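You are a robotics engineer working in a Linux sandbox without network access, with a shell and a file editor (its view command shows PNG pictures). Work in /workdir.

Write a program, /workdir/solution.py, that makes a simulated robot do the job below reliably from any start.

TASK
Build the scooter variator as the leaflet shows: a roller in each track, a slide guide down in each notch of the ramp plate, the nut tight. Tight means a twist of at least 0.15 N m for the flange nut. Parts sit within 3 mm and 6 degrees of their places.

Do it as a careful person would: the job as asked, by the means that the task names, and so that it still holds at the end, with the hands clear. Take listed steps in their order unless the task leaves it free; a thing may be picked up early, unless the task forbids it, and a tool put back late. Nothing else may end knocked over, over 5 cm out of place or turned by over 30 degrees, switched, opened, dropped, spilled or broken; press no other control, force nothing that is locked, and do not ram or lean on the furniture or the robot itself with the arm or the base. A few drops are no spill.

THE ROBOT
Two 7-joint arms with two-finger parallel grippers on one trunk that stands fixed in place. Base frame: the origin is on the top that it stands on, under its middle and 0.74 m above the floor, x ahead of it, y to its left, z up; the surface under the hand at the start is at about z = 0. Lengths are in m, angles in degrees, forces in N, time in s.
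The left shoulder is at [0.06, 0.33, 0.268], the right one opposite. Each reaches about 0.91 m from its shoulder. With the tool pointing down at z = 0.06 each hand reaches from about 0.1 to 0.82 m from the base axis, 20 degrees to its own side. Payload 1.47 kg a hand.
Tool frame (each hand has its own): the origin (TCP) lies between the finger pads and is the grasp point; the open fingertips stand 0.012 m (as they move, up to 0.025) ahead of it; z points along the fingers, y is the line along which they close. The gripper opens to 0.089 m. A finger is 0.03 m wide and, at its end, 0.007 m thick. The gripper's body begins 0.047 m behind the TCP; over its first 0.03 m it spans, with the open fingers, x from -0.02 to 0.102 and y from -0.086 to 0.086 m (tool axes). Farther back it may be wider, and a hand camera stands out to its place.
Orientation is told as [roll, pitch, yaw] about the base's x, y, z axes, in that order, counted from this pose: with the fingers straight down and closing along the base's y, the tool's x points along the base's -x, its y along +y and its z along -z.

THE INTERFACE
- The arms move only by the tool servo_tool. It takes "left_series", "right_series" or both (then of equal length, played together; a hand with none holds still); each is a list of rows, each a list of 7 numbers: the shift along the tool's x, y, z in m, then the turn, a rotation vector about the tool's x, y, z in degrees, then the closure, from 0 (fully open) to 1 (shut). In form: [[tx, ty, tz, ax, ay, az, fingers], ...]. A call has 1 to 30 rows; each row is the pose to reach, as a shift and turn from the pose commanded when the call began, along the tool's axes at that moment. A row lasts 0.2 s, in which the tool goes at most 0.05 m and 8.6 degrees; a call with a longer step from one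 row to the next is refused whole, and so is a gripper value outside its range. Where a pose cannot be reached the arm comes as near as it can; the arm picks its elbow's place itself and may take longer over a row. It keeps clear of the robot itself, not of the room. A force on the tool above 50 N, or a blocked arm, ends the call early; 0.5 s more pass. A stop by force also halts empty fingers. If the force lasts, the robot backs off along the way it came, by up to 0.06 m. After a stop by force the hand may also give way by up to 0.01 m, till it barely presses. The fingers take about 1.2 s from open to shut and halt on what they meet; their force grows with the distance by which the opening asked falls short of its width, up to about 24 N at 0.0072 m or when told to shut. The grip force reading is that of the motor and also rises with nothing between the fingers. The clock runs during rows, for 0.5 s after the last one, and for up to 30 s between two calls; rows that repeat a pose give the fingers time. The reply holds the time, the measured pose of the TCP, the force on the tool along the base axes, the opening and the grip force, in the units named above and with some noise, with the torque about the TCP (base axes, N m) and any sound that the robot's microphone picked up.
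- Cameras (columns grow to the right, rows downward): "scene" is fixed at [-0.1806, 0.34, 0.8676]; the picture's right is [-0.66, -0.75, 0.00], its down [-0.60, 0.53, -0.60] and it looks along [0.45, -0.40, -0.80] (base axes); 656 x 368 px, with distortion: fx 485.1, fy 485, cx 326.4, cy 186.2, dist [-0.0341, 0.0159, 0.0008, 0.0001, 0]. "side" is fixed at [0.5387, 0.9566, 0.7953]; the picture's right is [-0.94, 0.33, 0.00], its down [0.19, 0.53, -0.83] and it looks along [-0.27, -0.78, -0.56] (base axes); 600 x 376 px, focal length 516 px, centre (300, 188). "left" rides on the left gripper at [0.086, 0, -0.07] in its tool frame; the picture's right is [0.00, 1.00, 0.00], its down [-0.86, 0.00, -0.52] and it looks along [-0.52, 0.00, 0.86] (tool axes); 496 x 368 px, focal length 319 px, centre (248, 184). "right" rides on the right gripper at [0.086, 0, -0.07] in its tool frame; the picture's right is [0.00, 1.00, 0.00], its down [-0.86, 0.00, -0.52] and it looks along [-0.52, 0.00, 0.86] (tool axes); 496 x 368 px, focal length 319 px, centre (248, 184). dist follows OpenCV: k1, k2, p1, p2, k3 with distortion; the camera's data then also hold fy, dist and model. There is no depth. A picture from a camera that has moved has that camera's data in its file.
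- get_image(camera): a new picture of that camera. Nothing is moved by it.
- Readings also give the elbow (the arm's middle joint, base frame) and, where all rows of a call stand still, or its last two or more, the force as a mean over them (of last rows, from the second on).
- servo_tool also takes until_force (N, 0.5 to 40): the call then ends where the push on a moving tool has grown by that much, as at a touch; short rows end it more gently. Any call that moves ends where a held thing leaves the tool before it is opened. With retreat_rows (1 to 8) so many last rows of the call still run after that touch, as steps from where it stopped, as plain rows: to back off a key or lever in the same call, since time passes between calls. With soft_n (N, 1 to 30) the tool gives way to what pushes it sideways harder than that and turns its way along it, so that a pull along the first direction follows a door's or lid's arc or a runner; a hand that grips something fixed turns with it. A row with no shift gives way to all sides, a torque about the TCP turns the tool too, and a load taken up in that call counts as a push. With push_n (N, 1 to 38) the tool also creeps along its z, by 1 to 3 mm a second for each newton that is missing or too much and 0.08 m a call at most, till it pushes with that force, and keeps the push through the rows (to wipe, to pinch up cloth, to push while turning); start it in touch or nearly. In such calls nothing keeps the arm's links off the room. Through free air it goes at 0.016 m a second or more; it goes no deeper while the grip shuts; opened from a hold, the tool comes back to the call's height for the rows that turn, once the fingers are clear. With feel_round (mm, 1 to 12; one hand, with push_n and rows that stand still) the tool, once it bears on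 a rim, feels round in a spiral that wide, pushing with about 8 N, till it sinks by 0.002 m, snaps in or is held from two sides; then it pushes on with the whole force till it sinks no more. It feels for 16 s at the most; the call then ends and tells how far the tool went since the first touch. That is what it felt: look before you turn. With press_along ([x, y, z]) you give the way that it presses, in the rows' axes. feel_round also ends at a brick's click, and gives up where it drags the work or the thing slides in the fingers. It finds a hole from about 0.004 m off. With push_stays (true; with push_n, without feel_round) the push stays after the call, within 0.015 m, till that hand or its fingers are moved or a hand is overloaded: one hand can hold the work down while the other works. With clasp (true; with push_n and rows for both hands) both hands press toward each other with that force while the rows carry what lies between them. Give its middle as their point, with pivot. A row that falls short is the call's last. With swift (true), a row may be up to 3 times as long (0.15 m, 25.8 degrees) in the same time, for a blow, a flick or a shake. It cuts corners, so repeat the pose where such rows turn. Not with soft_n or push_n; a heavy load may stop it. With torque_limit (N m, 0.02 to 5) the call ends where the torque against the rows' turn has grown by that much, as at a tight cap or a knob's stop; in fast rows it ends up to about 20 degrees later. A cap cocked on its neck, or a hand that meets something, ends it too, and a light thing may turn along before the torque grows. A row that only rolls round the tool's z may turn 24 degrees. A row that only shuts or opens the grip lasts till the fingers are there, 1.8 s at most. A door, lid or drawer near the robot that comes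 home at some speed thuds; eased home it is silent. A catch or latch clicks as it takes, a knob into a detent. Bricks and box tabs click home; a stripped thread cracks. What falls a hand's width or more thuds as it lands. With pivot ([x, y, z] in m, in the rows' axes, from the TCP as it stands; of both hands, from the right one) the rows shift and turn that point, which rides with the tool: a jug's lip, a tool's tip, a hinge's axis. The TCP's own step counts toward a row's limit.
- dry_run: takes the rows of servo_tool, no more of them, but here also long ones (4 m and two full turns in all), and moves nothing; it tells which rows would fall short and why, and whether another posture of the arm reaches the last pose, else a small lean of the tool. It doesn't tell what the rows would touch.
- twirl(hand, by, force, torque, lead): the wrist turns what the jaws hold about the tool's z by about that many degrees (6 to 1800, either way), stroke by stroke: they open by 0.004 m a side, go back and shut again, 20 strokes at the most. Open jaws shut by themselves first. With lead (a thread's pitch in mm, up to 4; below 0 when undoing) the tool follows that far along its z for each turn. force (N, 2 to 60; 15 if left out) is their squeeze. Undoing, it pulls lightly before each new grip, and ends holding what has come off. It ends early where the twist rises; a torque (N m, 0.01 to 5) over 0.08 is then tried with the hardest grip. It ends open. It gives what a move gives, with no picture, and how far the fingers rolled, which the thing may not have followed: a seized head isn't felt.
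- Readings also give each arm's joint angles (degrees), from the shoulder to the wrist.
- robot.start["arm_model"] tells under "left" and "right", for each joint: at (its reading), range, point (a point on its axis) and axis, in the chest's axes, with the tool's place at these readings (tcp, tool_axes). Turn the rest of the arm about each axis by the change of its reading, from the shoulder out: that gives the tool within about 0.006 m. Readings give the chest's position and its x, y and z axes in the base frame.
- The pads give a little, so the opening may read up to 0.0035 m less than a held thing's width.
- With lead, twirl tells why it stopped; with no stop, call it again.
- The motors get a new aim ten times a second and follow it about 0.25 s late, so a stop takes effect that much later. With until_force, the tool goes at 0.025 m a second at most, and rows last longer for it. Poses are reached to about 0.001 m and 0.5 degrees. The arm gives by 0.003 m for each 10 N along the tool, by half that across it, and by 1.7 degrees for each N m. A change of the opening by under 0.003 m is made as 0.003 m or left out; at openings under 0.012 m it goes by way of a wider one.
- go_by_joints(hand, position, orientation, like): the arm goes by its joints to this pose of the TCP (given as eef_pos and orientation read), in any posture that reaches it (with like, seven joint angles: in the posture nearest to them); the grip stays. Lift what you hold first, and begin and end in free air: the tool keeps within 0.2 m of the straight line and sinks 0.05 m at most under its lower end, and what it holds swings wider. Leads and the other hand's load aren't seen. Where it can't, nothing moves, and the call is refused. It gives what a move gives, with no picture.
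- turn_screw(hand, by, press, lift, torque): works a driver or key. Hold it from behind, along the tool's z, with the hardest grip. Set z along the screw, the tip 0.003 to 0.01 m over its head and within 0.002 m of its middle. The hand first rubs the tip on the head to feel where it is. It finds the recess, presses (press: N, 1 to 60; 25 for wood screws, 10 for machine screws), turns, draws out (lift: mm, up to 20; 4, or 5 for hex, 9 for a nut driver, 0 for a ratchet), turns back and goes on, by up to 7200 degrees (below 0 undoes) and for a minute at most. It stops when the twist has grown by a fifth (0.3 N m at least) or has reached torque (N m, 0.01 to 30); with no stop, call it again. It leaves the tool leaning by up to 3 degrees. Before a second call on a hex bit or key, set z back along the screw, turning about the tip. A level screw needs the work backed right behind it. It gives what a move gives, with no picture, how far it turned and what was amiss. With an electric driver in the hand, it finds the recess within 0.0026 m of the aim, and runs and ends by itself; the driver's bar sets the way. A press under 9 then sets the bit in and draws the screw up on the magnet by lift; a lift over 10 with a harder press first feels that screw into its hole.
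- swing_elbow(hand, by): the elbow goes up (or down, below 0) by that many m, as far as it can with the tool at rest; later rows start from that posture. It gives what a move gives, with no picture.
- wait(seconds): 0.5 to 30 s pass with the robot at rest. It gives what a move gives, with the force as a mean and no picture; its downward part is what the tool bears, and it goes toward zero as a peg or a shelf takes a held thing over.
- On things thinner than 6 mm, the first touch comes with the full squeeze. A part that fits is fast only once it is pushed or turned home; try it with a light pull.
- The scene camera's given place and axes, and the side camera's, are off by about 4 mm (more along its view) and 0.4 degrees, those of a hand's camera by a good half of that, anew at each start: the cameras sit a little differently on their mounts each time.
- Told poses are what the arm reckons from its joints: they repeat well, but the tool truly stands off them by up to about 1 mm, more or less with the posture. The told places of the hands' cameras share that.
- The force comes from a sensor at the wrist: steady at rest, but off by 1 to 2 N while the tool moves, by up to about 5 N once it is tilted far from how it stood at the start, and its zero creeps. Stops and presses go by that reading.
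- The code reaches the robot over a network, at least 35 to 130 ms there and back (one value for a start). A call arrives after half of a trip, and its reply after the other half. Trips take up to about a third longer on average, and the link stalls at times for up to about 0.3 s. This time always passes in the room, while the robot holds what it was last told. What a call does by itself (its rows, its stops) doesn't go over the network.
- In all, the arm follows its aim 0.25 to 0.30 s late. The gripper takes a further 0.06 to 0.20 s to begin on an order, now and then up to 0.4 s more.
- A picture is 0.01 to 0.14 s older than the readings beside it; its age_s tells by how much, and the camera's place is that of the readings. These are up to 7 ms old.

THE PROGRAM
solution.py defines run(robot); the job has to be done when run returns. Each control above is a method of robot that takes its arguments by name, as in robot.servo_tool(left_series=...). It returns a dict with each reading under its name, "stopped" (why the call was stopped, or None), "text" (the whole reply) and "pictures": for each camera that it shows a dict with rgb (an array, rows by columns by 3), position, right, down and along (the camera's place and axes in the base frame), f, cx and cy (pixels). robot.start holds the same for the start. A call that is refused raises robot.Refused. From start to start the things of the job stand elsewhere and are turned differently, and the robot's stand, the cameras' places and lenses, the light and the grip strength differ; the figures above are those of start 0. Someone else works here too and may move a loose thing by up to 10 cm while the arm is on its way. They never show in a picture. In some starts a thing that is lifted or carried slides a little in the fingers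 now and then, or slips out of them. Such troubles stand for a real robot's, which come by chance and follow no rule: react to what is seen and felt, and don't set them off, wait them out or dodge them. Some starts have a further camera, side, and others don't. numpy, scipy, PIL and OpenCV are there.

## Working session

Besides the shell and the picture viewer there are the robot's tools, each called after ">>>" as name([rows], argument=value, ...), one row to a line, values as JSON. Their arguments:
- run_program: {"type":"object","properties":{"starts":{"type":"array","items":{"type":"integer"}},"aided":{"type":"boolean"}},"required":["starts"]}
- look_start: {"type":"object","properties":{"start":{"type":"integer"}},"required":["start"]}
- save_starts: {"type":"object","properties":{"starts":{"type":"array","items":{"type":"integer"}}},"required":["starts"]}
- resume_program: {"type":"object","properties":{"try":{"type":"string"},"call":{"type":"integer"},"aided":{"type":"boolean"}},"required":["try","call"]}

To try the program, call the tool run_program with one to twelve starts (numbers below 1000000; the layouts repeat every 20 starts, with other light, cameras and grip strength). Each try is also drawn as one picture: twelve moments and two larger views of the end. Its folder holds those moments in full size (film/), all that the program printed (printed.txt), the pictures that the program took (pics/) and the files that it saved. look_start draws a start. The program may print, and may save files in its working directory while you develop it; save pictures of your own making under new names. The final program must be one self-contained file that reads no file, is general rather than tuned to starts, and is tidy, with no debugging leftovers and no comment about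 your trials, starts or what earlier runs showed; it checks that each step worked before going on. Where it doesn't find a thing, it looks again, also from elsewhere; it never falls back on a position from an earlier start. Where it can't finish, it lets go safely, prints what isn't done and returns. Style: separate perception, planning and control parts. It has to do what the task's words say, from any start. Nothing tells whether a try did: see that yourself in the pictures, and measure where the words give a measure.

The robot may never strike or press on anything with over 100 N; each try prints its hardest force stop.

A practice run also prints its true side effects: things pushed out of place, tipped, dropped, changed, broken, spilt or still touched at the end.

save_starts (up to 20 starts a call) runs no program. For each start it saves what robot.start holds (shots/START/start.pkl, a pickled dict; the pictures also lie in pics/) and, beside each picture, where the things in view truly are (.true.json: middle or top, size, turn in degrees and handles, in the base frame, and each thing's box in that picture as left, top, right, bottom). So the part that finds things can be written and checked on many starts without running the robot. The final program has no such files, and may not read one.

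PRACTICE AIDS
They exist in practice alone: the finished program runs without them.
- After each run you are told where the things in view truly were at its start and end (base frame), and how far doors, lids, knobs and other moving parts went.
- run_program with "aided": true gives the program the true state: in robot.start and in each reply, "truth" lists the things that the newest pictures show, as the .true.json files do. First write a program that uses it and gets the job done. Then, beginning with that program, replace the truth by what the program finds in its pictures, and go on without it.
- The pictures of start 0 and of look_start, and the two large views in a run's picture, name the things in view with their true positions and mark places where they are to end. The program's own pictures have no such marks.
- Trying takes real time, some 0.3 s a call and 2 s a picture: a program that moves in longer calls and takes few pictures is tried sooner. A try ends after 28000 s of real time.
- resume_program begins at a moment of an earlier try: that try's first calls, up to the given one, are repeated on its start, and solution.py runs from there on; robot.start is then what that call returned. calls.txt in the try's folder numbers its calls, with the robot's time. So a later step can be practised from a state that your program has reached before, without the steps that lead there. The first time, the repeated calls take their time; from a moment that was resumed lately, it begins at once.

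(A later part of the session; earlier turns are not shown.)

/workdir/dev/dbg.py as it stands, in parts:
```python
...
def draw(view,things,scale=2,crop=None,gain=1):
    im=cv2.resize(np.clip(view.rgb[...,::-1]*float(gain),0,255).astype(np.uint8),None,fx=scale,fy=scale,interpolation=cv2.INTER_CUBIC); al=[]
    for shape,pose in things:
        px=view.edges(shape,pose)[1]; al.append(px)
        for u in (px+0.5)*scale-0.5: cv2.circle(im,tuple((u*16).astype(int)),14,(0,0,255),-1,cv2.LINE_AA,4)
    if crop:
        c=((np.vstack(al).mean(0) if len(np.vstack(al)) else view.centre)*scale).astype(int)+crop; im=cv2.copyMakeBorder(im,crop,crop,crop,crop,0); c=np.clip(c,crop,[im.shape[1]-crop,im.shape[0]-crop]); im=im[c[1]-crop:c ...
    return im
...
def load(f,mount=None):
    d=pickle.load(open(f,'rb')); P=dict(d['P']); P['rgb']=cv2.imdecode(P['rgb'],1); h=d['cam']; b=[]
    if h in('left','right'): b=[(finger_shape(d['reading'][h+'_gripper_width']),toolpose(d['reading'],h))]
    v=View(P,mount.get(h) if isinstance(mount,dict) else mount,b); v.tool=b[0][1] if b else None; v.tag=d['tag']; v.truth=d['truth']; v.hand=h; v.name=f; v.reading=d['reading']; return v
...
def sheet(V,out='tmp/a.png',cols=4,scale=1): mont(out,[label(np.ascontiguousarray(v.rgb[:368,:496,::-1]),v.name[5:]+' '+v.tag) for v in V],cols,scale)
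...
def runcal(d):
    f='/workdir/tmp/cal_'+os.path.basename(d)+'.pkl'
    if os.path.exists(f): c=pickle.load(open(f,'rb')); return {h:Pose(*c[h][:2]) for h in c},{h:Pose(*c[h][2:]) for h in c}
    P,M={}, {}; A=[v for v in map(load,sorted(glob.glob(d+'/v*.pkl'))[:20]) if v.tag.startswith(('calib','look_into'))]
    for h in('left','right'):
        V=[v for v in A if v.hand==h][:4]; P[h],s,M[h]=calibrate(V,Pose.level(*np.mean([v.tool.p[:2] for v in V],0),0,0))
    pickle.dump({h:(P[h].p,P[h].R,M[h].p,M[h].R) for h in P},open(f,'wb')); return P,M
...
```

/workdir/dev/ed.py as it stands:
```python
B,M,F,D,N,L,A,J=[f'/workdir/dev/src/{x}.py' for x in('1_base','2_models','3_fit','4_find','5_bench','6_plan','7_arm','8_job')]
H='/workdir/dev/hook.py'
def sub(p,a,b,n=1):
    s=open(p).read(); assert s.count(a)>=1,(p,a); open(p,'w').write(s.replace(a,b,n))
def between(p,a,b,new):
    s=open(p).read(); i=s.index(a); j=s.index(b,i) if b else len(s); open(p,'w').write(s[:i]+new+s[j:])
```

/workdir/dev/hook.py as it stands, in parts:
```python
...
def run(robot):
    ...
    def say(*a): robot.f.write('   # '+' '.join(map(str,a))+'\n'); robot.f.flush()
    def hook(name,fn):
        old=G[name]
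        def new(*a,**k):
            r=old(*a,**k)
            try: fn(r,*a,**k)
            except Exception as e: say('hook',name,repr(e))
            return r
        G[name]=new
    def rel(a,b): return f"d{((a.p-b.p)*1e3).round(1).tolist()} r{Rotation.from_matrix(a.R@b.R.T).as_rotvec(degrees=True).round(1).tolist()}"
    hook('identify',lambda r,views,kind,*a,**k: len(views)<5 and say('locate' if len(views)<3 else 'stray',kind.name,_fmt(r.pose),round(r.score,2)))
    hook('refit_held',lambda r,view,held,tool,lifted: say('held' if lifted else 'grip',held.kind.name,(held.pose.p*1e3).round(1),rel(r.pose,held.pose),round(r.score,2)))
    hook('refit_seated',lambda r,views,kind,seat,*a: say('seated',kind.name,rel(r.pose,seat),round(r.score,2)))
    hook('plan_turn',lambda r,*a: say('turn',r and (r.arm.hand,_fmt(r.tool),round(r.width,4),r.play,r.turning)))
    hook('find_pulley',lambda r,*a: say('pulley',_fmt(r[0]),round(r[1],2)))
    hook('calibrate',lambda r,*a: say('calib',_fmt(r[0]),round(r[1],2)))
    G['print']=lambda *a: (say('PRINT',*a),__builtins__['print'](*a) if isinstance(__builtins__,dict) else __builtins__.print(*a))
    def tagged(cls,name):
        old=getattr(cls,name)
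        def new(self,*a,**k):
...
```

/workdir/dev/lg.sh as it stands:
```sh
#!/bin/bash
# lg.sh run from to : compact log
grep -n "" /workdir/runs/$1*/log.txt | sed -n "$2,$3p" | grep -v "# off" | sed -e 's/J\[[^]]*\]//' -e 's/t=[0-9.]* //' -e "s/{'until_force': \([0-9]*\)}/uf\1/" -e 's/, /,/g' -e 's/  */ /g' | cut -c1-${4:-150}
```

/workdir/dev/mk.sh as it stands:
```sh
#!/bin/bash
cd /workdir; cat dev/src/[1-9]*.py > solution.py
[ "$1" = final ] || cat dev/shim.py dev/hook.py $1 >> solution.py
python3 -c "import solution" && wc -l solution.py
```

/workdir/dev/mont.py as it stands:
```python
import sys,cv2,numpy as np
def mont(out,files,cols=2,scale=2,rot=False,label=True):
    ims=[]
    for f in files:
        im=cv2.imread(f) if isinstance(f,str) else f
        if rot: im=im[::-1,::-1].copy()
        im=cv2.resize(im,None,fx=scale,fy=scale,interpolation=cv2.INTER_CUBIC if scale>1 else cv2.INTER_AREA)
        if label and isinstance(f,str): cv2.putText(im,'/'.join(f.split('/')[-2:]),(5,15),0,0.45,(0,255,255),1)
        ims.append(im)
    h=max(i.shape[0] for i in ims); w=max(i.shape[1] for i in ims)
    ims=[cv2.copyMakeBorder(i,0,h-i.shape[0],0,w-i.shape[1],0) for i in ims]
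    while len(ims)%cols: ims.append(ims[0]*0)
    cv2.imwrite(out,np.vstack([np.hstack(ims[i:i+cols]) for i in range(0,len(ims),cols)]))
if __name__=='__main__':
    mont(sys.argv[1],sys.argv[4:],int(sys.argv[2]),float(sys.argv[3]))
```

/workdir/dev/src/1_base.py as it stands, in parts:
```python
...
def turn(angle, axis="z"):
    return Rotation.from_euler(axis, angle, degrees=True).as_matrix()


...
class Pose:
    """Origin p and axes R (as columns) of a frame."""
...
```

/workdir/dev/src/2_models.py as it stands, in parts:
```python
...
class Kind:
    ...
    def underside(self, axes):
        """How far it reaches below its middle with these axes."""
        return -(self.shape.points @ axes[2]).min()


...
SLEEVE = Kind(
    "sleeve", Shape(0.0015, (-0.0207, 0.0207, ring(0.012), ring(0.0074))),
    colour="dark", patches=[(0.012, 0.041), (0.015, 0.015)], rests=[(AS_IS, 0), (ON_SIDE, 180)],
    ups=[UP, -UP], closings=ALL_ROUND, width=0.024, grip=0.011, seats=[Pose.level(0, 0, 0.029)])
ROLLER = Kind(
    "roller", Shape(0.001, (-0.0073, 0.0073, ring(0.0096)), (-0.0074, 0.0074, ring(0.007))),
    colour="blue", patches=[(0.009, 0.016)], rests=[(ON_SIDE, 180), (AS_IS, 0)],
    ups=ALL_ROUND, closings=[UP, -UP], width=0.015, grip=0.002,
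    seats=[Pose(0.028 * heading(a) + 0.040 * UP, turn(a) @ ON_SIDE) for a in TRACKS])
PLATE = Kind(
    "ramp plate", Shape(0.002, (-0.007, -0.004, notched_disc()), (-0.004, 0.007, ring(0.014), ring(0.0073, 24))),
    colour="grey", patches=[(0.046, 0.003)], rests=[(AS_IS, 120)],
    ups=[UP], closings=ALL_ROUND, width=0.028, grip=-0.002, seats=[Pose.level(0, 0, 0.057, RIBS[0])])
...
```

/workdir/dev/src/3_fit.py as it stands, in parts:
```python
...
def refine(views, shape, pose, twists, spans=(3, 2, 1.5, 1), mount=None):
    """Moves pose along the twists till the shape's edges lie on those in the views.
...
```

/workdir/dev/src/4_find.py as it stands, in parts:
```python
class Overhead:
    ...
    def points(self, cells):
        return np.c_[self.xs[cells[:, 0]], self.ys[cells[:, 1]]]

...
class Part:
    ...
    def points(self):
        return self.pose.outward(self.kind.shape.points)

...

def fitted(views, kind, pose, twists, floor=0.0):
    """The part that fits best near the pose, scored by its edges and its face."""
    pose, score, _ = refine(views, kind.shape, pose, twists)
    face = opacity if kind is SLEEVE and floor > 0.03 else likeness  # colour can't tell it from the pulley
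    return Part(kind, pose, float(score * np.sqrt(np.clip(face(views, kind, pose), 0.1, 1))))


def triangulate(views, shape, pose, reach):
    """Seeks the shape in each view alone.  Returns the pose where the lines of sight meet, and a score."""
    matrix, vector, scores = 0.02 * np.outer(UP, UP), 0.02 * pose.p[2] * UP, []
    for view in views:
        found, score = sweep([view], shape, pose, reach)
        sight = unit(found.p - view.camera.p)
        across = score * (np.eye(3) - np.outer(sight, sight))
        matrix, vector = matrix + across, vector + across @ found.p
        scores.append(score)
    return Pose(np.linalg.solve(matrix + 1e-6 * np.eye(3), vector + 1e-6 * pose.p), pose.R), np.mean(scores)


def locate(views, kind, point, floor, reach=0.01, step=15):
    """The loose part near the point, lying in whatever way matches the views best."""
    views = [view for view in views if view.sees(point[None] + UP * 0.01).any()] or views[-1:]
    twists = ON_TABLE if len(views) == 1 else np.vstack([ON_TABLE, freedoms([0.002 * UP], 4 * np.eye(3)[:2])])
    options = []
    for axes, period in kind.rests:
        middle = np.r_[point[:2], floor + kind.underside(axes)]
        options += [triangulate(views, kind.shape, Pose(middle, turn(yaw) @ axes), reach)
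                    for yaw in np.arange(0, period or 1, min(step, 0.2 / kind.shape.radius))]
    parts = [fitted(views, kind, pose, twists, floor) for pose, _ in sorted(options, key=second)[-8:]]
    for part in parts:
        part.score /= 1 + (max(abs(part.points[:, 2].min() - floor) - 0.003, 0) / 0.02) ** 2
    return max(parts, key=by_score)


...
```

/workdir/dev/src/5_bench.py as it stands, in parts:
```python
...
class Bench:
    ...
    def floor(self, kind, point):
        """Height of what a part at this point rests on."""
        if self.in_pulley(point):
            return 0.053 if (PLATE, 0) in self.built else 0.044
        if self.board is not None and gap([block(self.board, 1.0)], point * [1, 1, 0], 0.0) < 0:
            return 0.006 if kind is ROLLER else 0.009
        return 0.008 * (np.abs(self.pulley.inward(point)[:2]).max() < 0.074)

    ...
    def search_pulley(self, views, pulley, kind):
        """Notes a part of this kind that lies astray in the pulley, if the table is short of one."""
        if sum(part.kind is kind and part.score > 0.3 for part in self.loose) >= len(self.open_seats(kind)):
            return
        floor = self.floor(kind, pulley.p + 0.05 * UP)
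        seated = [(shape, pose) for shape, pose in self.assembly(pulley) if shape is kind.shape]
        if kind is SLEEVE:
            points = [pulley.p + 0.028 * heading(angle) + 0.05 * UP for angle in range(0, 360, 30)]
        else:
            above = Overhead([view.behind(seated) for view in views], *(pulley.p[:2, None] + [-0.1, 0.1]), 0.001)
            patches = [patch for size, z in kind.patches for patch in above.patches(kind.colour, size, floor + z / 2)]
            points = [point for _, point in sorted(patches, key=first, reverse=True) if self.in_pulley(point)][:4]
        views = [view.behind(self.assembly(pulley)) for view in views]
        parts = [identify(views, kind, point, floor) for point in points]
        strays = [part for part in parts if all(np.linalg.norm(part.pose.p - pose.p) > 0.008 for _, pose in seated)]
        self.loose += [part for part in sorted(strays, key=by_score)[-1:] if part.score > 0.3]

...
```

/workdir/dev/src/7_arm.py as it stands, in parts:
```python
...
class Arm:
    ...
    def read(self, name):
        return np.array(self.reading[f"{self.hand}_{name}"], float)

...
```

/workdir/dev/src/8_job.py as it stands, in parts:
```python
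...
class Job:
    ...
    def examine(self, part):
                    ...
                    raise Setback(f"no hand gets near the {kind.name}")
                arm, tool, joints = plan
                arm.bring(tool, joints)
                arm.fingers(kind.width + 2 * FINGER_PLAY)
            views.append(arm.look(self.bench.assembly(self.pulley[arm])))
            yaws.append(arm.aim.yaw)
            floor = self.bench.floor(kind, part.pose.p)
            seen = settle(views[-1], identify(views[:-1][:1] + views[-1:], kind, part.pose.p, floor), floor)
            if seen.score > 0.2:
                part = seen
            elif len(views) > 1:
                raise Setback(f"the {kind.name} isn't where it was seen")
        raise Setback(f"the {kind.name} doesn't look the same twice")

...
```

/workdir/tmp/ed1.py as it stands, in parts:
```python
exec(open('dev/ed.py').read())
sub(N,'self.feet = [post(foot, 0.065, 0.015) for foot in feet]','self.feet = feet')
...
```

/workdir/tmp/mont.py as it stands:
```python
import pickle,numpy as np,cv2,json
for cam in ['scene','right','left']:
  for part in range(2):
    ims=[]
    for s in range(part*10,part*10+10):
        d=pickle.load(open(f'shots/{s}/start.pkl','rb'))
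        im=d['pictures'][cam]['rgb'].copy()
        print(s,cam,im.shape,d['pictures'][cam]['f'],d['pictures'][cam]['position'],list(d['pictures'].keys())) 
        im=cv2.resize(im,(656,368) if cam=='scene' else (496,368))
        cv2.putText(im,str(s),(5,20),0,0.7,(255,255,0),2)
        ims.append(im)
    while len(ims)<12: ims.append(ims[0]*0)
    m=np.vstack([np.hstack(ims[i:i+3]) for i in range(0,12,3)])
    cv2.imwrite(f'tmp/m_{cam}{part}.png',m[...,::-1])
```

```bash
cd /workdir && cat > tmp/t9.py <<'E'
exec(open('/workdir/dev/dbg.py').read())
def pics(d,a,b):
    return [int(m[1]) for l in open(f'runs/{d}/log.txt').read().splitlines()[a:b] if (m:=re.match(r'\d+ picture (\d+)',l))]
V=[]
for d,a,b,sel in (('030_start16',215,266,(-4,-3,-2,-1)),('030_start19',436,461,(-4,-3,-2,-1)),('030_start2',346,397,(-2,-1)),('030_start5',403,420,(0,1))):
    p=pics(d,a,b); print(d,p)
    V+=[load(f'runs/{d}/v{p[i]:03d}.pkl') for i in sel]
sheet(V,'tmp/a.png',4,1)
for v in V: print([ (t['centre'],t.get('tilt'),t['yaw']) for t in v.truth if t['name'] in('ramp plate',)],end=' ')
E
python3 tmp/t9.py; dev/lg.sh 030_start16 152 163 190
```

```text
030_start16 [50, 51, 52, 53, 54, 55, 56, 57, 58, 59, 60, 61, 62, 63, 64, 65, 66, 67, 68, 69, 70, 71]
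030_start19 [134, 135, 136, 137, 138, 139, 140, 141, 142, 143]
030_start2 [77, 78, 79, 80, 81, 82, 83, 84, 85, 86, 87, 88, 89, 90, 91, 92, 93, 94, 95, 96, 97, 98]
030_start5 [100, 101]
[] [] [] [] [([0.376, -0.185, 0.023], 19, -159.0)] [([0.376, -0.185, 0.023], 19, -159.0)] [([0.376, -0.185, 0.023], 19, -159.0)] [([0.376, -0.185, 0.023], 19, -159.0)] [([0.305, -0.11, 0.066], 0, 173.0)] [([0.305, -0.11, 0.066], 0, 173.0)] [([0.393, -0.171, 0.007], 180, -168.0)] [([0.393, -0.171, 0.007], 180, -168.0)] 153:104 servo r [0.3707,-0.3017,0.0297] [-0.2,0.2,-145.2] F[0.6,0.1,0.1] w=0.0396 uf6 
155:105 servo r [0.3707,-0.3017,0.0296] [-0.2,0.2,-145.2] F[0.6,0.3,0.0] w=0.0268 
156:106 picture 36 right take ramp plate
157: # grip ramp plate [ 0.3 -0. 22.6] d[-0.5,0.3,-0.0] r[0.0,-0.0,-0.0] 0.72
158:107 servo r [0.3703,-0.3015,0.0496] [-0.1,0.2,-145.2] F[0.3,0.1,-1.9] w=0.0268 uf15 
160:108 servo r [0.3707,-0.3014,0.1168] [-0.1,0.2,-145.2] F[0.3,0.3,0.0] w=0.0 stopped in row 4 (right hand): the held thing left the tool; the commanded pose is now the measured one
162: # PRINT Setback: the ramp plate slipped out of the fingers.
163:109 go_by r [0.3296,-0.36,0.3201] [0.2,-0.1,109.9] F[0.3,0.2,0.0] w=0.0 
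```

View /workdir/tmp/a.png

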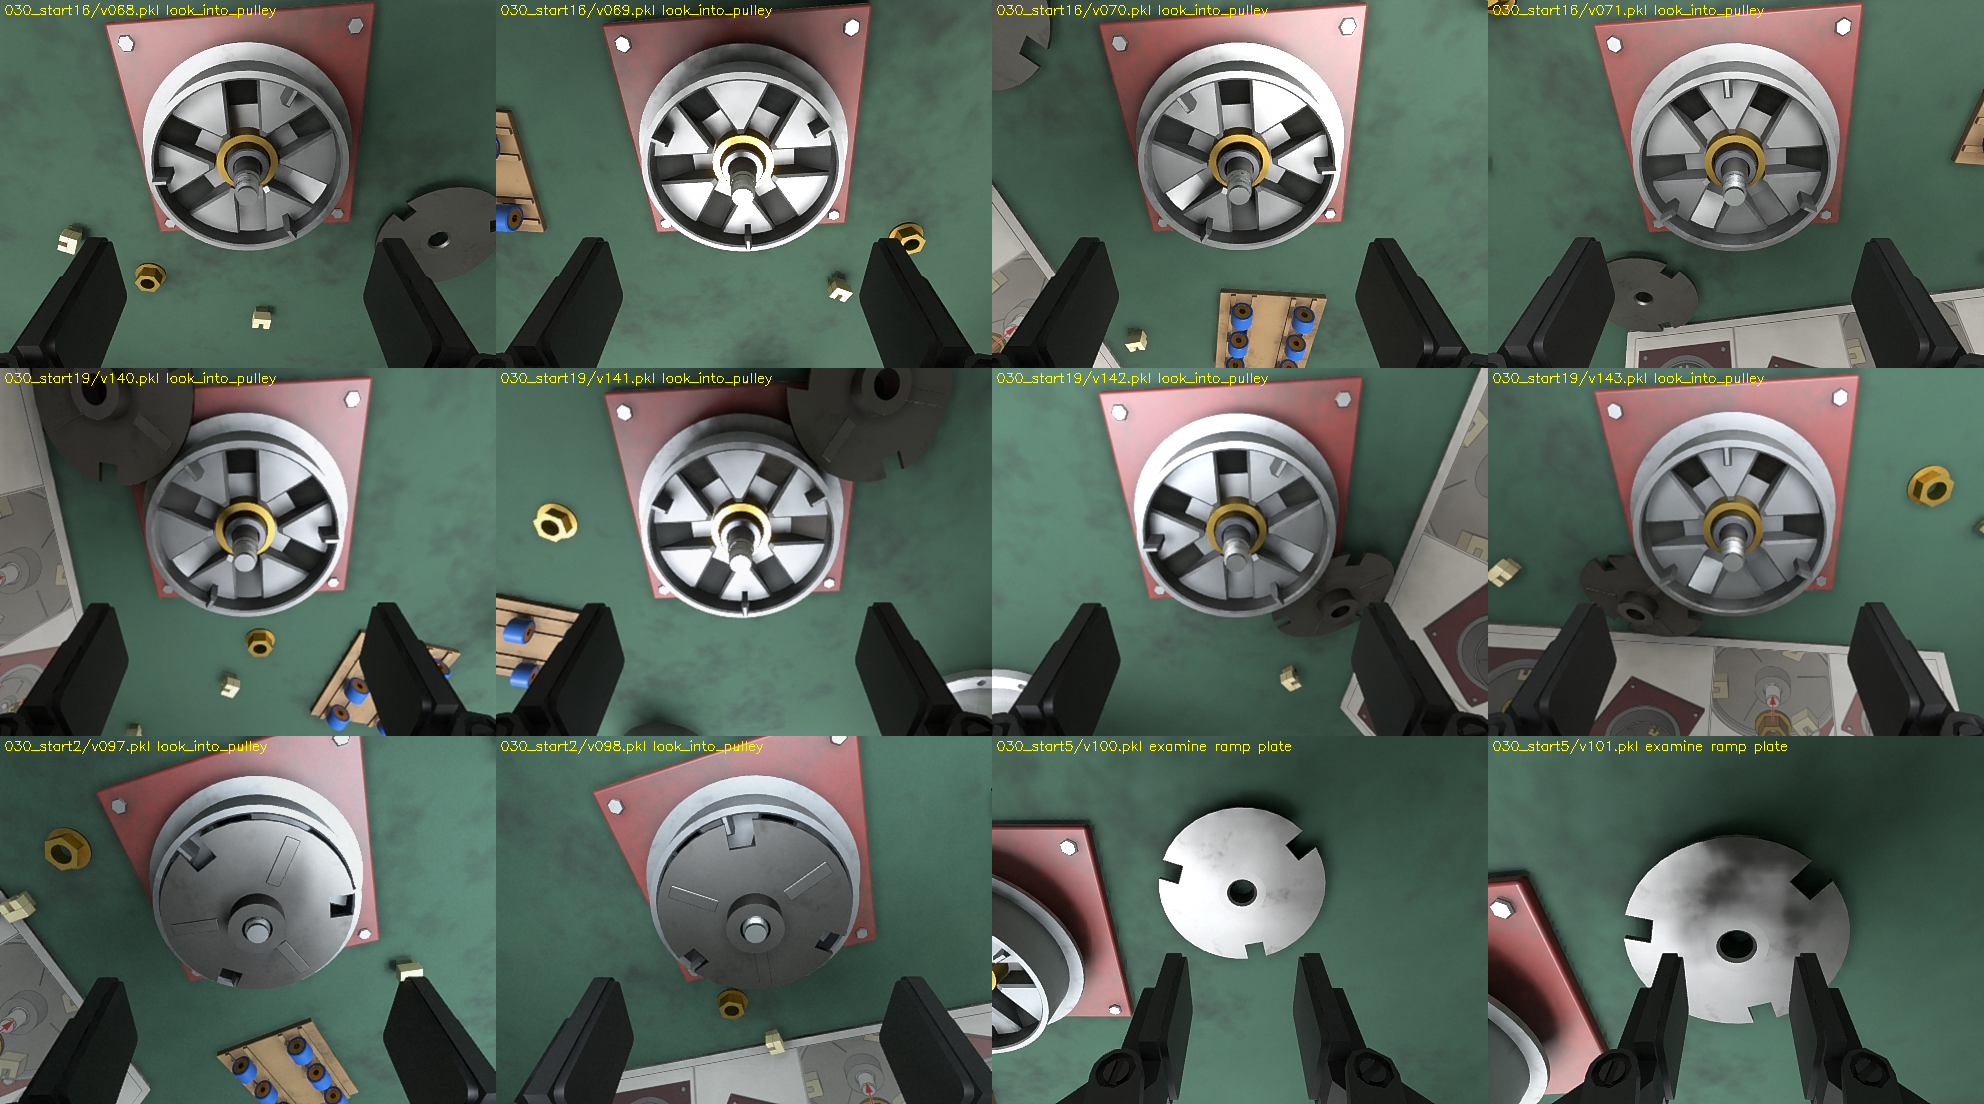

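```bash
cd /workdir && cat > tmp/t15.py <<'E'
import re,glob,collections,numpy as np
# last close score before each grip, and before each 'turn None'
G=collections.defaultdict(list); Fa=[]; S=collections.defaultdict(list)
for f in sorted(glob.glob('/workdir/runs/0[123]*/log.txt')):
    if f.split('/')[3]<'017': continue
    last=None; first=True
    for l in open(f):
        if m:=re.match(r'   # locate (\D+) (\[.*?\]).* ([\d.]+)$',l): last=(m[1],float(m[3]),m[2])
        elif m:=re.match(r'   # grip (\D+) \[.* ([\d.]+)$',l): G[last[0]].append(last[1])
        elif 'turn None' in l: Fa.append((f[14:25],*last))
        elif l.startswith('   # loose') and first:
            first=False
            for k,p,s in eval(l[11:]): S[k].append(s)
for k,v in G.items(): print('close',k,len(v),sorted(v)[:10])
for k,v in S.items(): print('survey',k,len(v),sorted(v)[:10])
print(*Fa,sep='\n')
E
python3 tmp/t15.py
```

```text
close sleeve 46 [0.29, 0.32, 0.33, 0.39, 0.42, 0.43, 0.43, 0.43, 0.44, 0.45]
close roller 95 [0.53, 0.54, 0.54, 0.55, 0.55, 0.56, 0.56, 0.56, 0.56, 0.56]
close ramp plate 24 [0.43, 0.53, 0.57, 0.59, 0.59, 0.63, 0.64, 0.65, 0.65, 0.65]
close slide guide 45 [0.33, 0.59, 0.6, 0.61, 0.61, 0.63, 0.64, 0.64, 0.66, 0.66]
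close flange nut 12 [0.39, 0.58, 0.63, 0.65, 0.67, 0.68, 0.68, 0.73, 0.74, 0.76]
survey ramp p 26 [0.39, 0.43, 0.43, 0.43, 0.45, 0.48, 0.48, 0.49, 0.5, 0.53]
survey roller 156 [0.31, 0.32, 0.32, 0.32, 0.35, 0.37, 0.37, 0.39, 0.39, 0.4]
survey flange 26 [0.28, 0.32, 0.35, 0.37, 0.39, 0.42, 0.43, 0.44, 0.44, 0.45]
survey sleeve 26 [0.19, 0.38, 0.42, 0.45, 0.48, 0.52, 0.53, 0.54, 0.54, 0.54]
survey slide  78 [0.19, 0.25, 0.26, 0.31, 0.33, 0.33, 0.36, 0.37, 0.38, 0.39]
('025_start17', 'roller', 0.55, '[131.3, 316.8, 10.1]')
('028_start18', 'sleeve', 0.37, '[321.1, 98.4, 17.8]')
('028_start18', 'slide guide', 0.23, '[77.3, 285.0, 1.3]')
('028_start18', 'slide guide', 0.61, '[519.0, 577.6, 6.1]')
('030_start19', 'sleeve', 0.27, '[338.2, 615.8, -2.3]')
('030_start19', 'sleeve', 0.18, '[349.6, 704.7, 6.3]')
('030_start19', 'sleeve', 0.31, '[242.0, 628.6, 1.9]')
('030_start2/', 'sleeve', 0.21, '[232.8, 695.9, 31.1]')
```

```bash
cd /workdir && cat > tmp/t9.py <<'E'
exec(open('/workdir/dev/dbg.py').read())
d='runs/028_start18'; P,Mt=runcal(d)
V=[load(d+f'/v{i:03d}.pkl',Mt) for i in (164,165,166,167)]
pose=Pose(np.array([316.4,113.5,31.4])/1e3,turn([84.2,21.2,57.8],'xyz'))
mont('tmp/a.png',[draw(v,[(ROLLER.shape,pose)],1) for v in V],4,1)
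E
python3 tmp/t9.py; grep -n "locate sleeve.* 0.3[0-9]$" runs/0{17,18,20,25,28,29,30}*/log.txt | cut -c6-110
```

```text
020_start7/log.txt:38:   # locate sleeve [319.5, -102.3, 20.7] [0.0, 0.0, 1.5] 0.37
028_start18/log.txt:95:   # locate sleeve [321.1, 98.4, 17.8] [61.0, -18.1, 78.5] 0.37
029_start16/log.txt:221:   # locate sleeve [324.2, -9.8, 58.8] [61.2, 10.6, 85.4] 0.36
029_start5/log.txt:100:   # locate sleeve [339.8, 14.8, 56.0] [90.0, 0.0, -0.8] 0.38
029_start5/log.txt:103:   # locate sleeve [338.1, 14.4, 59.6] [112.2, -1.9, 54.2] 0.33
030_start16/log.txt:105:   # locate sleeve [376.0, -14.3, 64.7] [0.0, 0.0, 10.7] 0.36
030_start19/log.txt:270:   # locate sleeve [242.0, 628.6, 1.9] [105.1, 37.0, 8.2] 0.31
030_start19/log.txt:336:   # locate sleeve [280.4, -119.8, 56.0] [90.0, -0.0, 132.2] 0.37
030_start5/log.txt:169:   # locate sleeve [343.7, 15.4, 56.0] [90.0, 0.0, 159.2] 0.36
030_start5/log.txt:172:   # locate sleeve [343.9, 16.0, 56.0] [86.3, 0.3, 159.4] 0.39
030_start5/log.txt:203:   # locate sleeve [370.6, 221.7, 13.6] [89.4, 0.1, 4.4] 0.32
```

View /workdir/tmp/a.png

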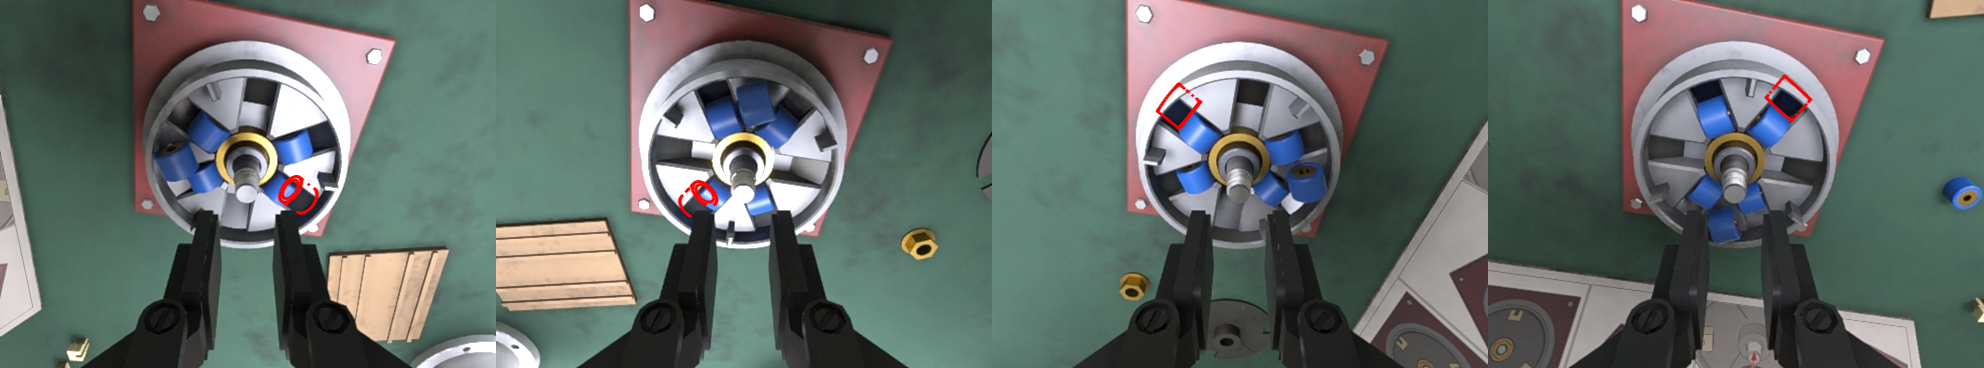

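```bash
cd /workdir && python3 - <<'E'
exec(open('dev/ed.py').read())
between(D,'def fitted(','def triangulate','''def fitted(views, kind, pose, twists, floor=None):
    """The part that fits best near the pose, scored by its edges, its face and how it rests on the floor."""
    pose, score, _ = refine(views, kind.shape, pose, twists)
    blends_in = kind is SLEEVE and floor is not None and floor > 0.03  # its colour is that of the pulley
    score *= np.sqrt(np.clip((opacity if blends_in else likeness)(views, kind, pose), 0.1, 1))
    if floor is not None:
        score /= 1 + (max(abs(pose.p[2] - kind.underside(pose.R) - floor) - 0.003, 0) / 0.02) ** 2
    return Part(kind, pose, float(score))


''')
sub(D,"""    parts = [fitted(views, kind, pose, twists, floor) for pose, _ in sorted(options, key=second)[-8:]]
    for part in parts:
        part.score /= 1 + (max(abs(part.points[:, 2].min() - floor) - 0.003, 0) / 0.02) ** 2
    return max(parts, key=by_score)
""","""    likeliest = sorted(options, key=second)[-8:]
    return max((fitted(views, kind, pose, twists, floor) for pose, _ in likeliest), key=by_score)
""")
sub(N,"            return 0.053 if (PLATE, 0) in self.built else 0.044","            return 0.059 if kind is PLATE else 0.053 if (PLATE, 0) in self.built else 0.044")
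sub(N,"part.kind is kind and part.score > 0.3 for part in self.loose","part.kind is kind and part.score > 0.4 for part in self.loose")
sub(J,"if seen.score > 0.2:","if seen.score > 0.25:")
sub(H,"    hook('refit_held'","    hook('settle',lambda r,*a: say('settle',r.kind.name,round(r.score,2)))\n    hook('refit_held'")
E
OMP_NUM_THREADS=1 python3 tmp/t13.py | cut -c1-100; dev/mk.sh
```

```text
029_start2 (86, 87) ramp  [ 208.5 -157.1   23. ] tilt 18 sc 0.63 settle 0.68 t 2.2 edge 0.72 clar 0.
029_start2 (110, 111) ramp  [ 208.1 -158.8   22.4] tilt 18 sc 0.74 settle 0.74 t 2.2 edge 0.82 clar 
029_start5 (50, 51) ramp  [462.9  38.2  13.3] tilt 7 sc 0.55 settle 0.69 t 0.6 edge 0.63 clar 0.05
029_start5 (75, 76) ramp  [459.6  14.9  22.2] tilt 19 sc 0.50 settle 0.52 t 2.0 edge 0.54 clar 0.09
029_start5 (75, 77) ramp  [459.5  15.   22.1] tilt 18 sc 0.57 settle 0.63 t 1.6 edge 0.59 clar 0.06
029_start5 (75, 78) ramp  [459.7  15.1  22.4] tilt 19 sc 0.49 settle 0.60 t 2.2 edge 0.51 clar 0.04
029_start16 (24, 25, 26, 27) sleev [384.   -3.1  57.4] tilt 91 sc 0.25 settle 0.17 t 4.3 edge 0.35 c
029_start16 (49, 50, 51, 52) sleev [388.1   1.9  59.7] tilt 55 sc 0.48 settle 0.46 t 4.7 edge 0.60 c
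029_start16 (73, 74, 75, 76) sleev [382.6  -0.1  59.4] tilt 86 sc 0.25 settle 0.17 t 4.4 edge 0.36 c
029_start16 (24, 25, 26, 27) sleev [327.3 -12.6  47.9] tilt 91 sc 0.12 settle 0.08 t 4.3 edge 0.33 c
029_start16 (49, 50, 51, 52) sleev [330.7   3.6  53.1] tilt 89 sc 0.11 settle 0.08 t 4.5 edge 0.30 c
028_start16 (68, 69, 70, 71) sleev [341.6   4.3  55.2] tilt 91 sc 0.43 settle 0.52 t 1.3 edge 0.54 c
028_start18 (74, 75, 76, 77) rolle [385.9 107.3  46.2] tilt 35 sc 0.47 settle 0.60 t 3.1 edge 0.64 c
028_start18 (78, 79) rolle [385.8 107.   47.2] tilt 36 sc 0.47 settle 0.43 t 1.5 edge 0.68 clar 0.19
028_start18 (96, 97, 98, 99) rolle [385.4 106.8  46.3] tilt 36 sc 0.46 settle 0.61 t 3.1 edge 0.66 c
1784 solution.py
```

>>> run_program(starts=[19,16,12,15,17,0], aided=true)

```text
start 19: the program ran to its end; ended at 1002 s after 510 calls; force stops 0; side effects: none; picture: runs/031_start19/film.png
truly, at the start (base frame, m): steel sleeve middle [0.107, -0.089, 0.021], turned -12.0 degrees; roller weight middle [0.169, 0.139, 0.016], turned -18.0 degrees; roller weight middle [0.155, 0.097, 0.016], turned -18.0 degrees; roller weight middle [0.141, 0.055, 0.016], turned -18.0 degrees; roller weight middle [0.223, 0.121, 0.016], turned 162.0 degrees; roller weight middle [0.209, 0.079, 0.016], turned 162.0 degrees; roller weight middle [0.196, 0.037, 0.016], turned 162.0 degrees; ramp plate middle [0.243, -0.41, 0.007], turned 133.0 degrees; slide guide middle [0.346, -0.285, 0.009], turned 34.0 degrees; slide guide middle [0.442, 0.152, 0.009], turned 2.0 degrees; slide guide middle [0.33, 0.073, 0.009], turned -29.0 degrees; flange nut middle [0.299, 0.022, 0.006], turned 90.0 degrees; leaflet middle [0.523, -0.146, 0.133], turned -99.0 degrees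; roller board middle [0.182, 0.088, 0.004], turned -108.0 degrees; new brake pad middle [0.345, 0.456, 0.031], turned -90.0 degrees
truly, at the end (base frame, m): steel sleeve middle [0.305, -0.11, 0.029], turned -74.0 degrees; roller weight middle [0.305, -0.137, 0.04], turned 92.0 degrees; roller weight middle [0.329, -0.097, 0.04], turned 30.0 degrees; roller weight middle [0.281, -0.096, 0.04], turned 149.0 degrees; roller weight middle [0.305, -0.082, 0.04], turned -90.0 degrees; roller weight middle [0.281, -0.124, 0.04], turned -150.0 degrees; roller weight middle [0.329, -0.123, 0.04], turned -32.0 degrees; ramp plate middle [0.305, -0.11, 0.057], turned 60.0 degrees; slide guide middle [0.326, -0.074, 0.053], turned 60.0 degrees; slide guide middle [0.263, -0.11, 0.053], turned -180.0 degrees; slide guide middle [0.326, -0.146, 0.053], turned -60.0 degrees; flange nut middle [0.305, -0.11, 0.07], turned 15.0 degrees; leaflet middle [0.538, -0.127, 0.133], turned -95.0 degrees; leaflet middle [0.573, 0.57, 0.133], turned -90.0 degrees; roller board middle [0.182, 0.088, 0.004], turned -108.0 degrees
Setback: the slide guide doesn't go down into its place.
Setback: the fingers missed the ramp plate.
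The variator is built and its nut is tight.

start 16: the program ran to its end; ended at 746 s after 379 calls; force stops 0; side effects: none; picture: runs/031_start16/film.png
truly, at the start (base frame, m): steel sleeve middle [0.194, 0.146, 0.021], turned 73.0 degrees; roller weight middle [0.321, 0.258, 0.016], turned -8.0 degrees; roller weight middle [0.315, 0.214, 0.016], turned -8.0 degrees; roller weight middle [0.308, 0.171, 0.016], turned -8.0 degrees; roller weight middle [0.378, 0.249, 0.016], turned 172.0 degrees; roller weight middle [0.371, 0.206, 0.016], turned 172.0 degrees; roller weight middle [0.365, 0.162, 0.016], turned 172.0 degrees; ramp plate middle [0.371, -0.301, 0.007], turned -130.0 degrees; slide guide middle [0.355, -0.193, 0.009], turned -101.0 degrees; slide guide middle [0.475, 0.202, 0.009], turned 101.0 degrees; flange nut middle [0.259, -0.137, 0.006], turned 79.0 degrees; leaflet middle [0.611, 0.082, 0.133], turned -87.0 degrees; new brake pad middle [0.395, 0.556, 0.031], turned -90.0 degrees; pad stand middle [0.395, 0.58, 0.01], turned -90.0 degrees; new brake pad middle [0.395, 0.604, 0.031], turned 90.0 degrees; leaflet middle [0.624, 0.67, 0.133], turned -90.0 degrees
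truly, at the end (base frame, m): steel sleeve middle [0.355, -0.01, 0.029], turned 112.0 degrees; roller weight middle [0.355, 0.018, 0.04], turned -90.0 degrees; roller weight middle [0.331, 0.003, 0.04], turned -30.0 degrees; roller weight middle [0.379, 0.004, 0.04], turned 30.0 degrees; roller weight middle [0.355, -0.037, 0.04], turned -91.0 degrees; roller weight middle [0.379, -0.024, 0.04], turned -30.0 degrees; roller weight middle [0.331, -0.024, 0.04], turned -152.0 degrees; ramp plate middle [0.354, -0.01, 0.057], turned -61.0 degrees; slide guide middle [0.313, -0.01, 0.053], turned 180.0 degrees; slide guide middle [0.375, 0.026, 0.053], turned 59.0 degrees; slide guide middle [0.375, -0.046, 0.053], turned -60.0 degrees; flange nut middle [0.355, -0.01, 0.07], turned -39.0 degrees; roller board middle [0.343, 0.21, 0.004], turned -98.0 degrees; new brake pad middle [0.395, 0.556, 0.031], turned -90.0 degrees; pad pin middle [0.275, 0.596, 0.016], turned -88.0 degrees; pad stand middle [0.395, 0.58, 0.01], turned -90.0 degrees
Setback: the ramp plate isn't where it was seen.
The variator is built and its nut is tight.

start 12: the program ran to its end; ended at 2250 s after 1109 calls; force stops 0; side effects: none; picture: runs/031_start12/film.png
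truly, at the start (base frame, m): steel sleeve middle [0.408, -0.286, 0.021], turned -77.0 degrees; roller weight middle [0.284, 0.243, 0.016], turned 10.0 degrees; roller weight middle [0.291, 0.2, 0.016], turned 10.0 degrees; roller weight middle [0.299, 0.156, 0.016], turned 10.0 degrees; roller weight middle [0.34, 0.253, 0.016], turned -170.0 degrees; roller weight middle [0.348, 0.209, 0.016], turned -170.0 degrees; roller weight middle [0.355, 0.166, 0.016], turned -170.0 degrees; ramp plate middle [0.208, -0.209, 0.007], turned 10.0 degrees; slide guide middle [0.237, -0.07, 0.009], turned 174.0 degrees; slide guide middle [0.361, 0.101, 0.009], turned 78.0 degrees; slide guide middle [0.469, 0.347, 0.009], turned -110.0 degrees; flange nut middle [0.312, -0.273, 0.006], turned 72.0 degrees; roller board middle [0.319, 0.205, 0.004], turned -80.0 degrees; leaflet middle [0.551, 0.045, 0.133], turned -76.0 degrees; new brake pad middle [0.395, 0.556, 0.031], turned -90.0 degrees
truly, at the end (base frame, m): steel sleeve middle [0.355, -0.009, 0.029], turned -61.0 degrees; roller weight middle [0.331, 0.004, 0.04], turned -30.0 degrees; roller weight middle [0.331, -0.024, 0.04], turned 30.0 degrees; roller weight middle [0.379, 0.003, 0.04], turned -149.0 degrees; roller weight middle [0.378, -0.024, 0.04], turned 150.0 degrees; roller weight middle [0.355, -0.037, 0.04], turned -91.0 degrees; roller weight middle [0.355, 0.017, 0.04], turned -92.0 degrees; ramp plate middle [0.355, -0.01, 0.057], turned 60.0 degrees; slide guide middle [0.376, -0.046, 0.053], turned -60.0 degrees; slide guide middle [0.313, -0.01, 0.053], turned 179.0 degrees; slide guide middle [0.376, 0.026, 0.053], turned 59.0 degrees; flange nut middle [0.355, -0.01, 0.07], turned -49.0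 degrees; roller board middle [0.319, 0.205, 0.004], turned -80.0 degrees; new brake pad middle [0.395, 0.556, 0.031], turned -90.0 degrees
Setback: stopped (left hand): the held thing left the tool; the commanded pose is now the measured one.
Setback: a ramp plate doesn't sit in its place.
Setback: the fingers missed the ramp plate.
Setback: the ramp plate isn't where it was seen.
Setback: the fingers missed the ramp plate.
Setback: the fingers missed the ramp plate.
Setback: the fingers missed the ramp plate.
Setback: the slide guide doesn't go down into its place.
Setback: a slide guide doesn't sit in its place.
Setback: the fingers missed the slide guide.
Setback: the slide guide doesn't go down into its place.
Setback: the fingers missed the ramp plate.
The variator is built and its nut is tight.

start 15: the program ran to its end; ended at 723 s after 373 calls; force stops 0; side effects: none; picture: runs/031_start15/film.png
truly, at the start (base frame, m): steel sleeve middle [0.235, 0.012, 0.021], turned 3.0 degrees; roller weight middle [0.31, 0.22, 0.016], turned -6.0 degrees; roller weight middle [0.306, 0.176, 0.016], turned -6.0 degrees; roller weight middle [0.301, 0.132, 0.016], turned -6.0 degrees; roller weight middle [0.367, 0.214, 0.016], turned 174.0 degrees; roller weight middle [0.363, 0.17, 0.016], turned 174.0 degrees; roller weight middle [0.358, 0.127, 0.016], turned 174.0 degrees; ramp plate middle [0.253, -0.265, 0.007], turned -156.0 degrees; slide guide middle [0.124, 0.005, 0.009], turned 67.0 degrees; slide guide middle [0.423, 0.097, 0.009], turned 123.0 degrees; slide guide middle [0.417, 0.25, 0.009], turned 81.0 degrees; flange nut middle [0.409, -0.187, 0.006], turned -64.0 degrees; leaflet middle [0.593, -0.041, 0.133],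 turned -86.0 degrees; roller board middle [0.334, 0.173, 0.004], turned -96.0 degrees; new brake pad middle [0.395, 0.556, 0.031], turned -90.0 degrees
truly, at the end (base frame, m): steel sleeve middle [0.355, -0.01, 0.029], turned 61.0 degrees; roller weight middle [0.379, -0.024, 0.04], turned -30.0 degrees; roller weight middle [0.379, 0.003, 0.04], turned 30.0 degrees; roller weight middle [0.355, 0.018, 0.04], turned -90.0 degrees; roller weight middle [0.331, 0.004, 0.04], turned 150.0 degrees; roller weight middle [0.355, -0.037, 0.04], turned -90.0 degrees; roller weight middle [0.331, -0.023, 0.04], turned -151.0 degrees; ramp plate middle [0.355, -0.009, 0.057], turned 180.0 degrees; slide guide middle [0.376, 0.026, 0.053], turned 60.0 degrees; slide guide middle [0.376, -0.046, 0.053], turned -60.0 degrees; slide guide middle [0.313, -0.009, 0.053], turned -180.0 degrees; flange nut middle [0.355, -0.01, 0.07], turned 16.0 degrees; roller board middle [0.334, 0.173, 0.004], turned -96.0 degrees
The variator is built and its nut is tight.

start 17: the program ran to its end; ended at 698 s after 371 calls; force stops 0; side effects: none; picture: runs/031_start17/film.png
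truly, at the start (base frame, m): steel sleeve middle [0.291, 0.176, 0.021], turned -173.0 degrees; roller weight middle [0.379, 0.243, 0.016], turned -10.0 degrees; roller weight middle [0.371, 0.199, 0.016], turned -10.0 degrees; roller weight middle [0.364, 0.156, 0.016], turned -10.0 degrees; roller weight middle [0.435, 0.233, 0.016], turned 170.0 degrees; roller weight middle [0.428, 0.19, 0.016], turned 170.0 degrees; roller weight middle [0.42, 0.147, 0.016], turned 170.0 degrees; ramp plate middle [0.295, -0.234, 0.007], turned -110.0 degrees; slide guide middle [0.247, 0.091, 0.009], turned 138.0 degrees; slide guide middle [0.448, -0.1, 0.009], turned -3.0 degrees; slide guide middle [0.482, 0.067, 0.009], turned 108.0 degrees; flange nut middle [0.191, 0.09, 0.006], turned 47.0 degrees; roller board middle [0.399, 0.195, 0.004], turned -100.0 degrees; leaflet middle [0.618, -0.002, 0.133], turned -87.0 degrees
truly, at the end (base frame, m): steel sleeve middle [0.355, -0.01, 0.029], turned -161.0 degrees; roller weight middle [0.355, 0.018, 0.04], turned -90.0 degrees; roller weight middle [0.331, 0.004, 0.04], turned 150.0 degrees; roller weight middle [0.331, -0.024, 0.04], turned -149.0 degrees; roller weight middle [0.379, -0.024, 0.04], turned -30.0 degrees; roller weight middle [0.355, -0.037, 0.04], turned 88.0 degrees; roller weight middle [0.379, 0.004, 0.04], turned -150.0 degrees; ramp plate middle [0.355, -0.01, 0.057], turned -61.0 degrees; slide guide middle [0.313, -0.01, 0.053], turned 180.0 degrees; slide guide middle [0.376, -0.046, 0.053], turned -60.0 degrees; slide guide middle [0.376, 0.026, 0.053], turned 60.0 degrees; flange nut middle [0.355, -0.01, 0.07], turned 91.0 degrees; roller board middle [0.399, 0.195, 0.004], turned -100.0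 degrees
The variator is built and its nut is tight.

start 0: the program ran to its end; ended at 1021 s after 530 calls; force stops 0; side effects: none; picture: runs/031_start0/film.png
truly, at the start (base frame, m): steel sleeve middle [0.141, 0.016, 0.021], turned -122.0 degrees; roller weight middle [0.232, 0.224, 0.016], turned 2.0 degrees; roller weight middle [0.233, 0.18, 0.016], turned 2.0 degrees; roller weight middle [0.235, 0.136, 0.016], turned 2.0 degrees; roller weight middle [0.289, 0.226, 0.016], turned -178.0 degrees; roller weight middle [0.291, 0.182, 0.016], turned -178.0 degrees; roller weight middle [0.292, 0.138, 0.016], turned -178.0 degrees; ramp plate middle [0.257, -0.235, 0.007], turned 82.0 degrees; slide guide middle [0.302, -0.117, 0.009], turned 58.0 degrees; slide guide middle [0.379, 0.148, 0.009], turned 114.0 degrees; slide guide middle [0.387, 0.188, 0.009], turned 148.0 degrees; flange nut middle [0.433, -0.025, 0.006], turned -31.0 degrees; leaflet middle [0.566, -0.015, 0.133], turned -90.0 degrees; roller board middle [0.262, 0.181, 0.004], turned -88.0 degrees; new brake pad middle [0.345, 0.556, 0.031], turned -90.0 degrees
truly, at the end (base frame, m): steel sleeve middle [0.305, -0.01, 0.029], turned -142.0 degrees; roller weight middle [0.305, 0.018, 0.04], turned 90.0 degrees; roller weight middle [0.329, -0.024, 0.04], turned -30.0 degrees; roller weight middle [0.281, -0.024, 0.04], turned -151.0 degrees; roller weight middle [0.281, 0.004, 0.04], turned 150.0 degrees; roller weight middle [0.305, -0.037, 0.04], turned -92.0 degrees; roller weight middle [0.329, 0.004, 0.04], turned -150.0 degrees; ramp plate middle [0.305, -0.01, 0.057], turned -60.0 degrees; slide guide middle [0.326, -0.046, 0.053], turned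 -61.0 degrees; slide guide middle [0.264, -0.01, 0.053], turned -180.0 degrees; slide guide middle [0.326, 0.026, 0.053], turned 60.0 degrees; flange nut middle [0.305, -0.01, 0.07], turned 26.0 degrees; roller board middle [0.262, 0.181, 0.004], turned -88.0 degrees
Setback: stopped (left hand): the held thing left the tool; the commanded pose is now the measured one.
Setback: the slide guide isn't where it was seen.
Setback: the flange nut isn't where it was seen.
Setback: the flange nut slipped out of the fingers.
The variator is built and its nut is tight.
```

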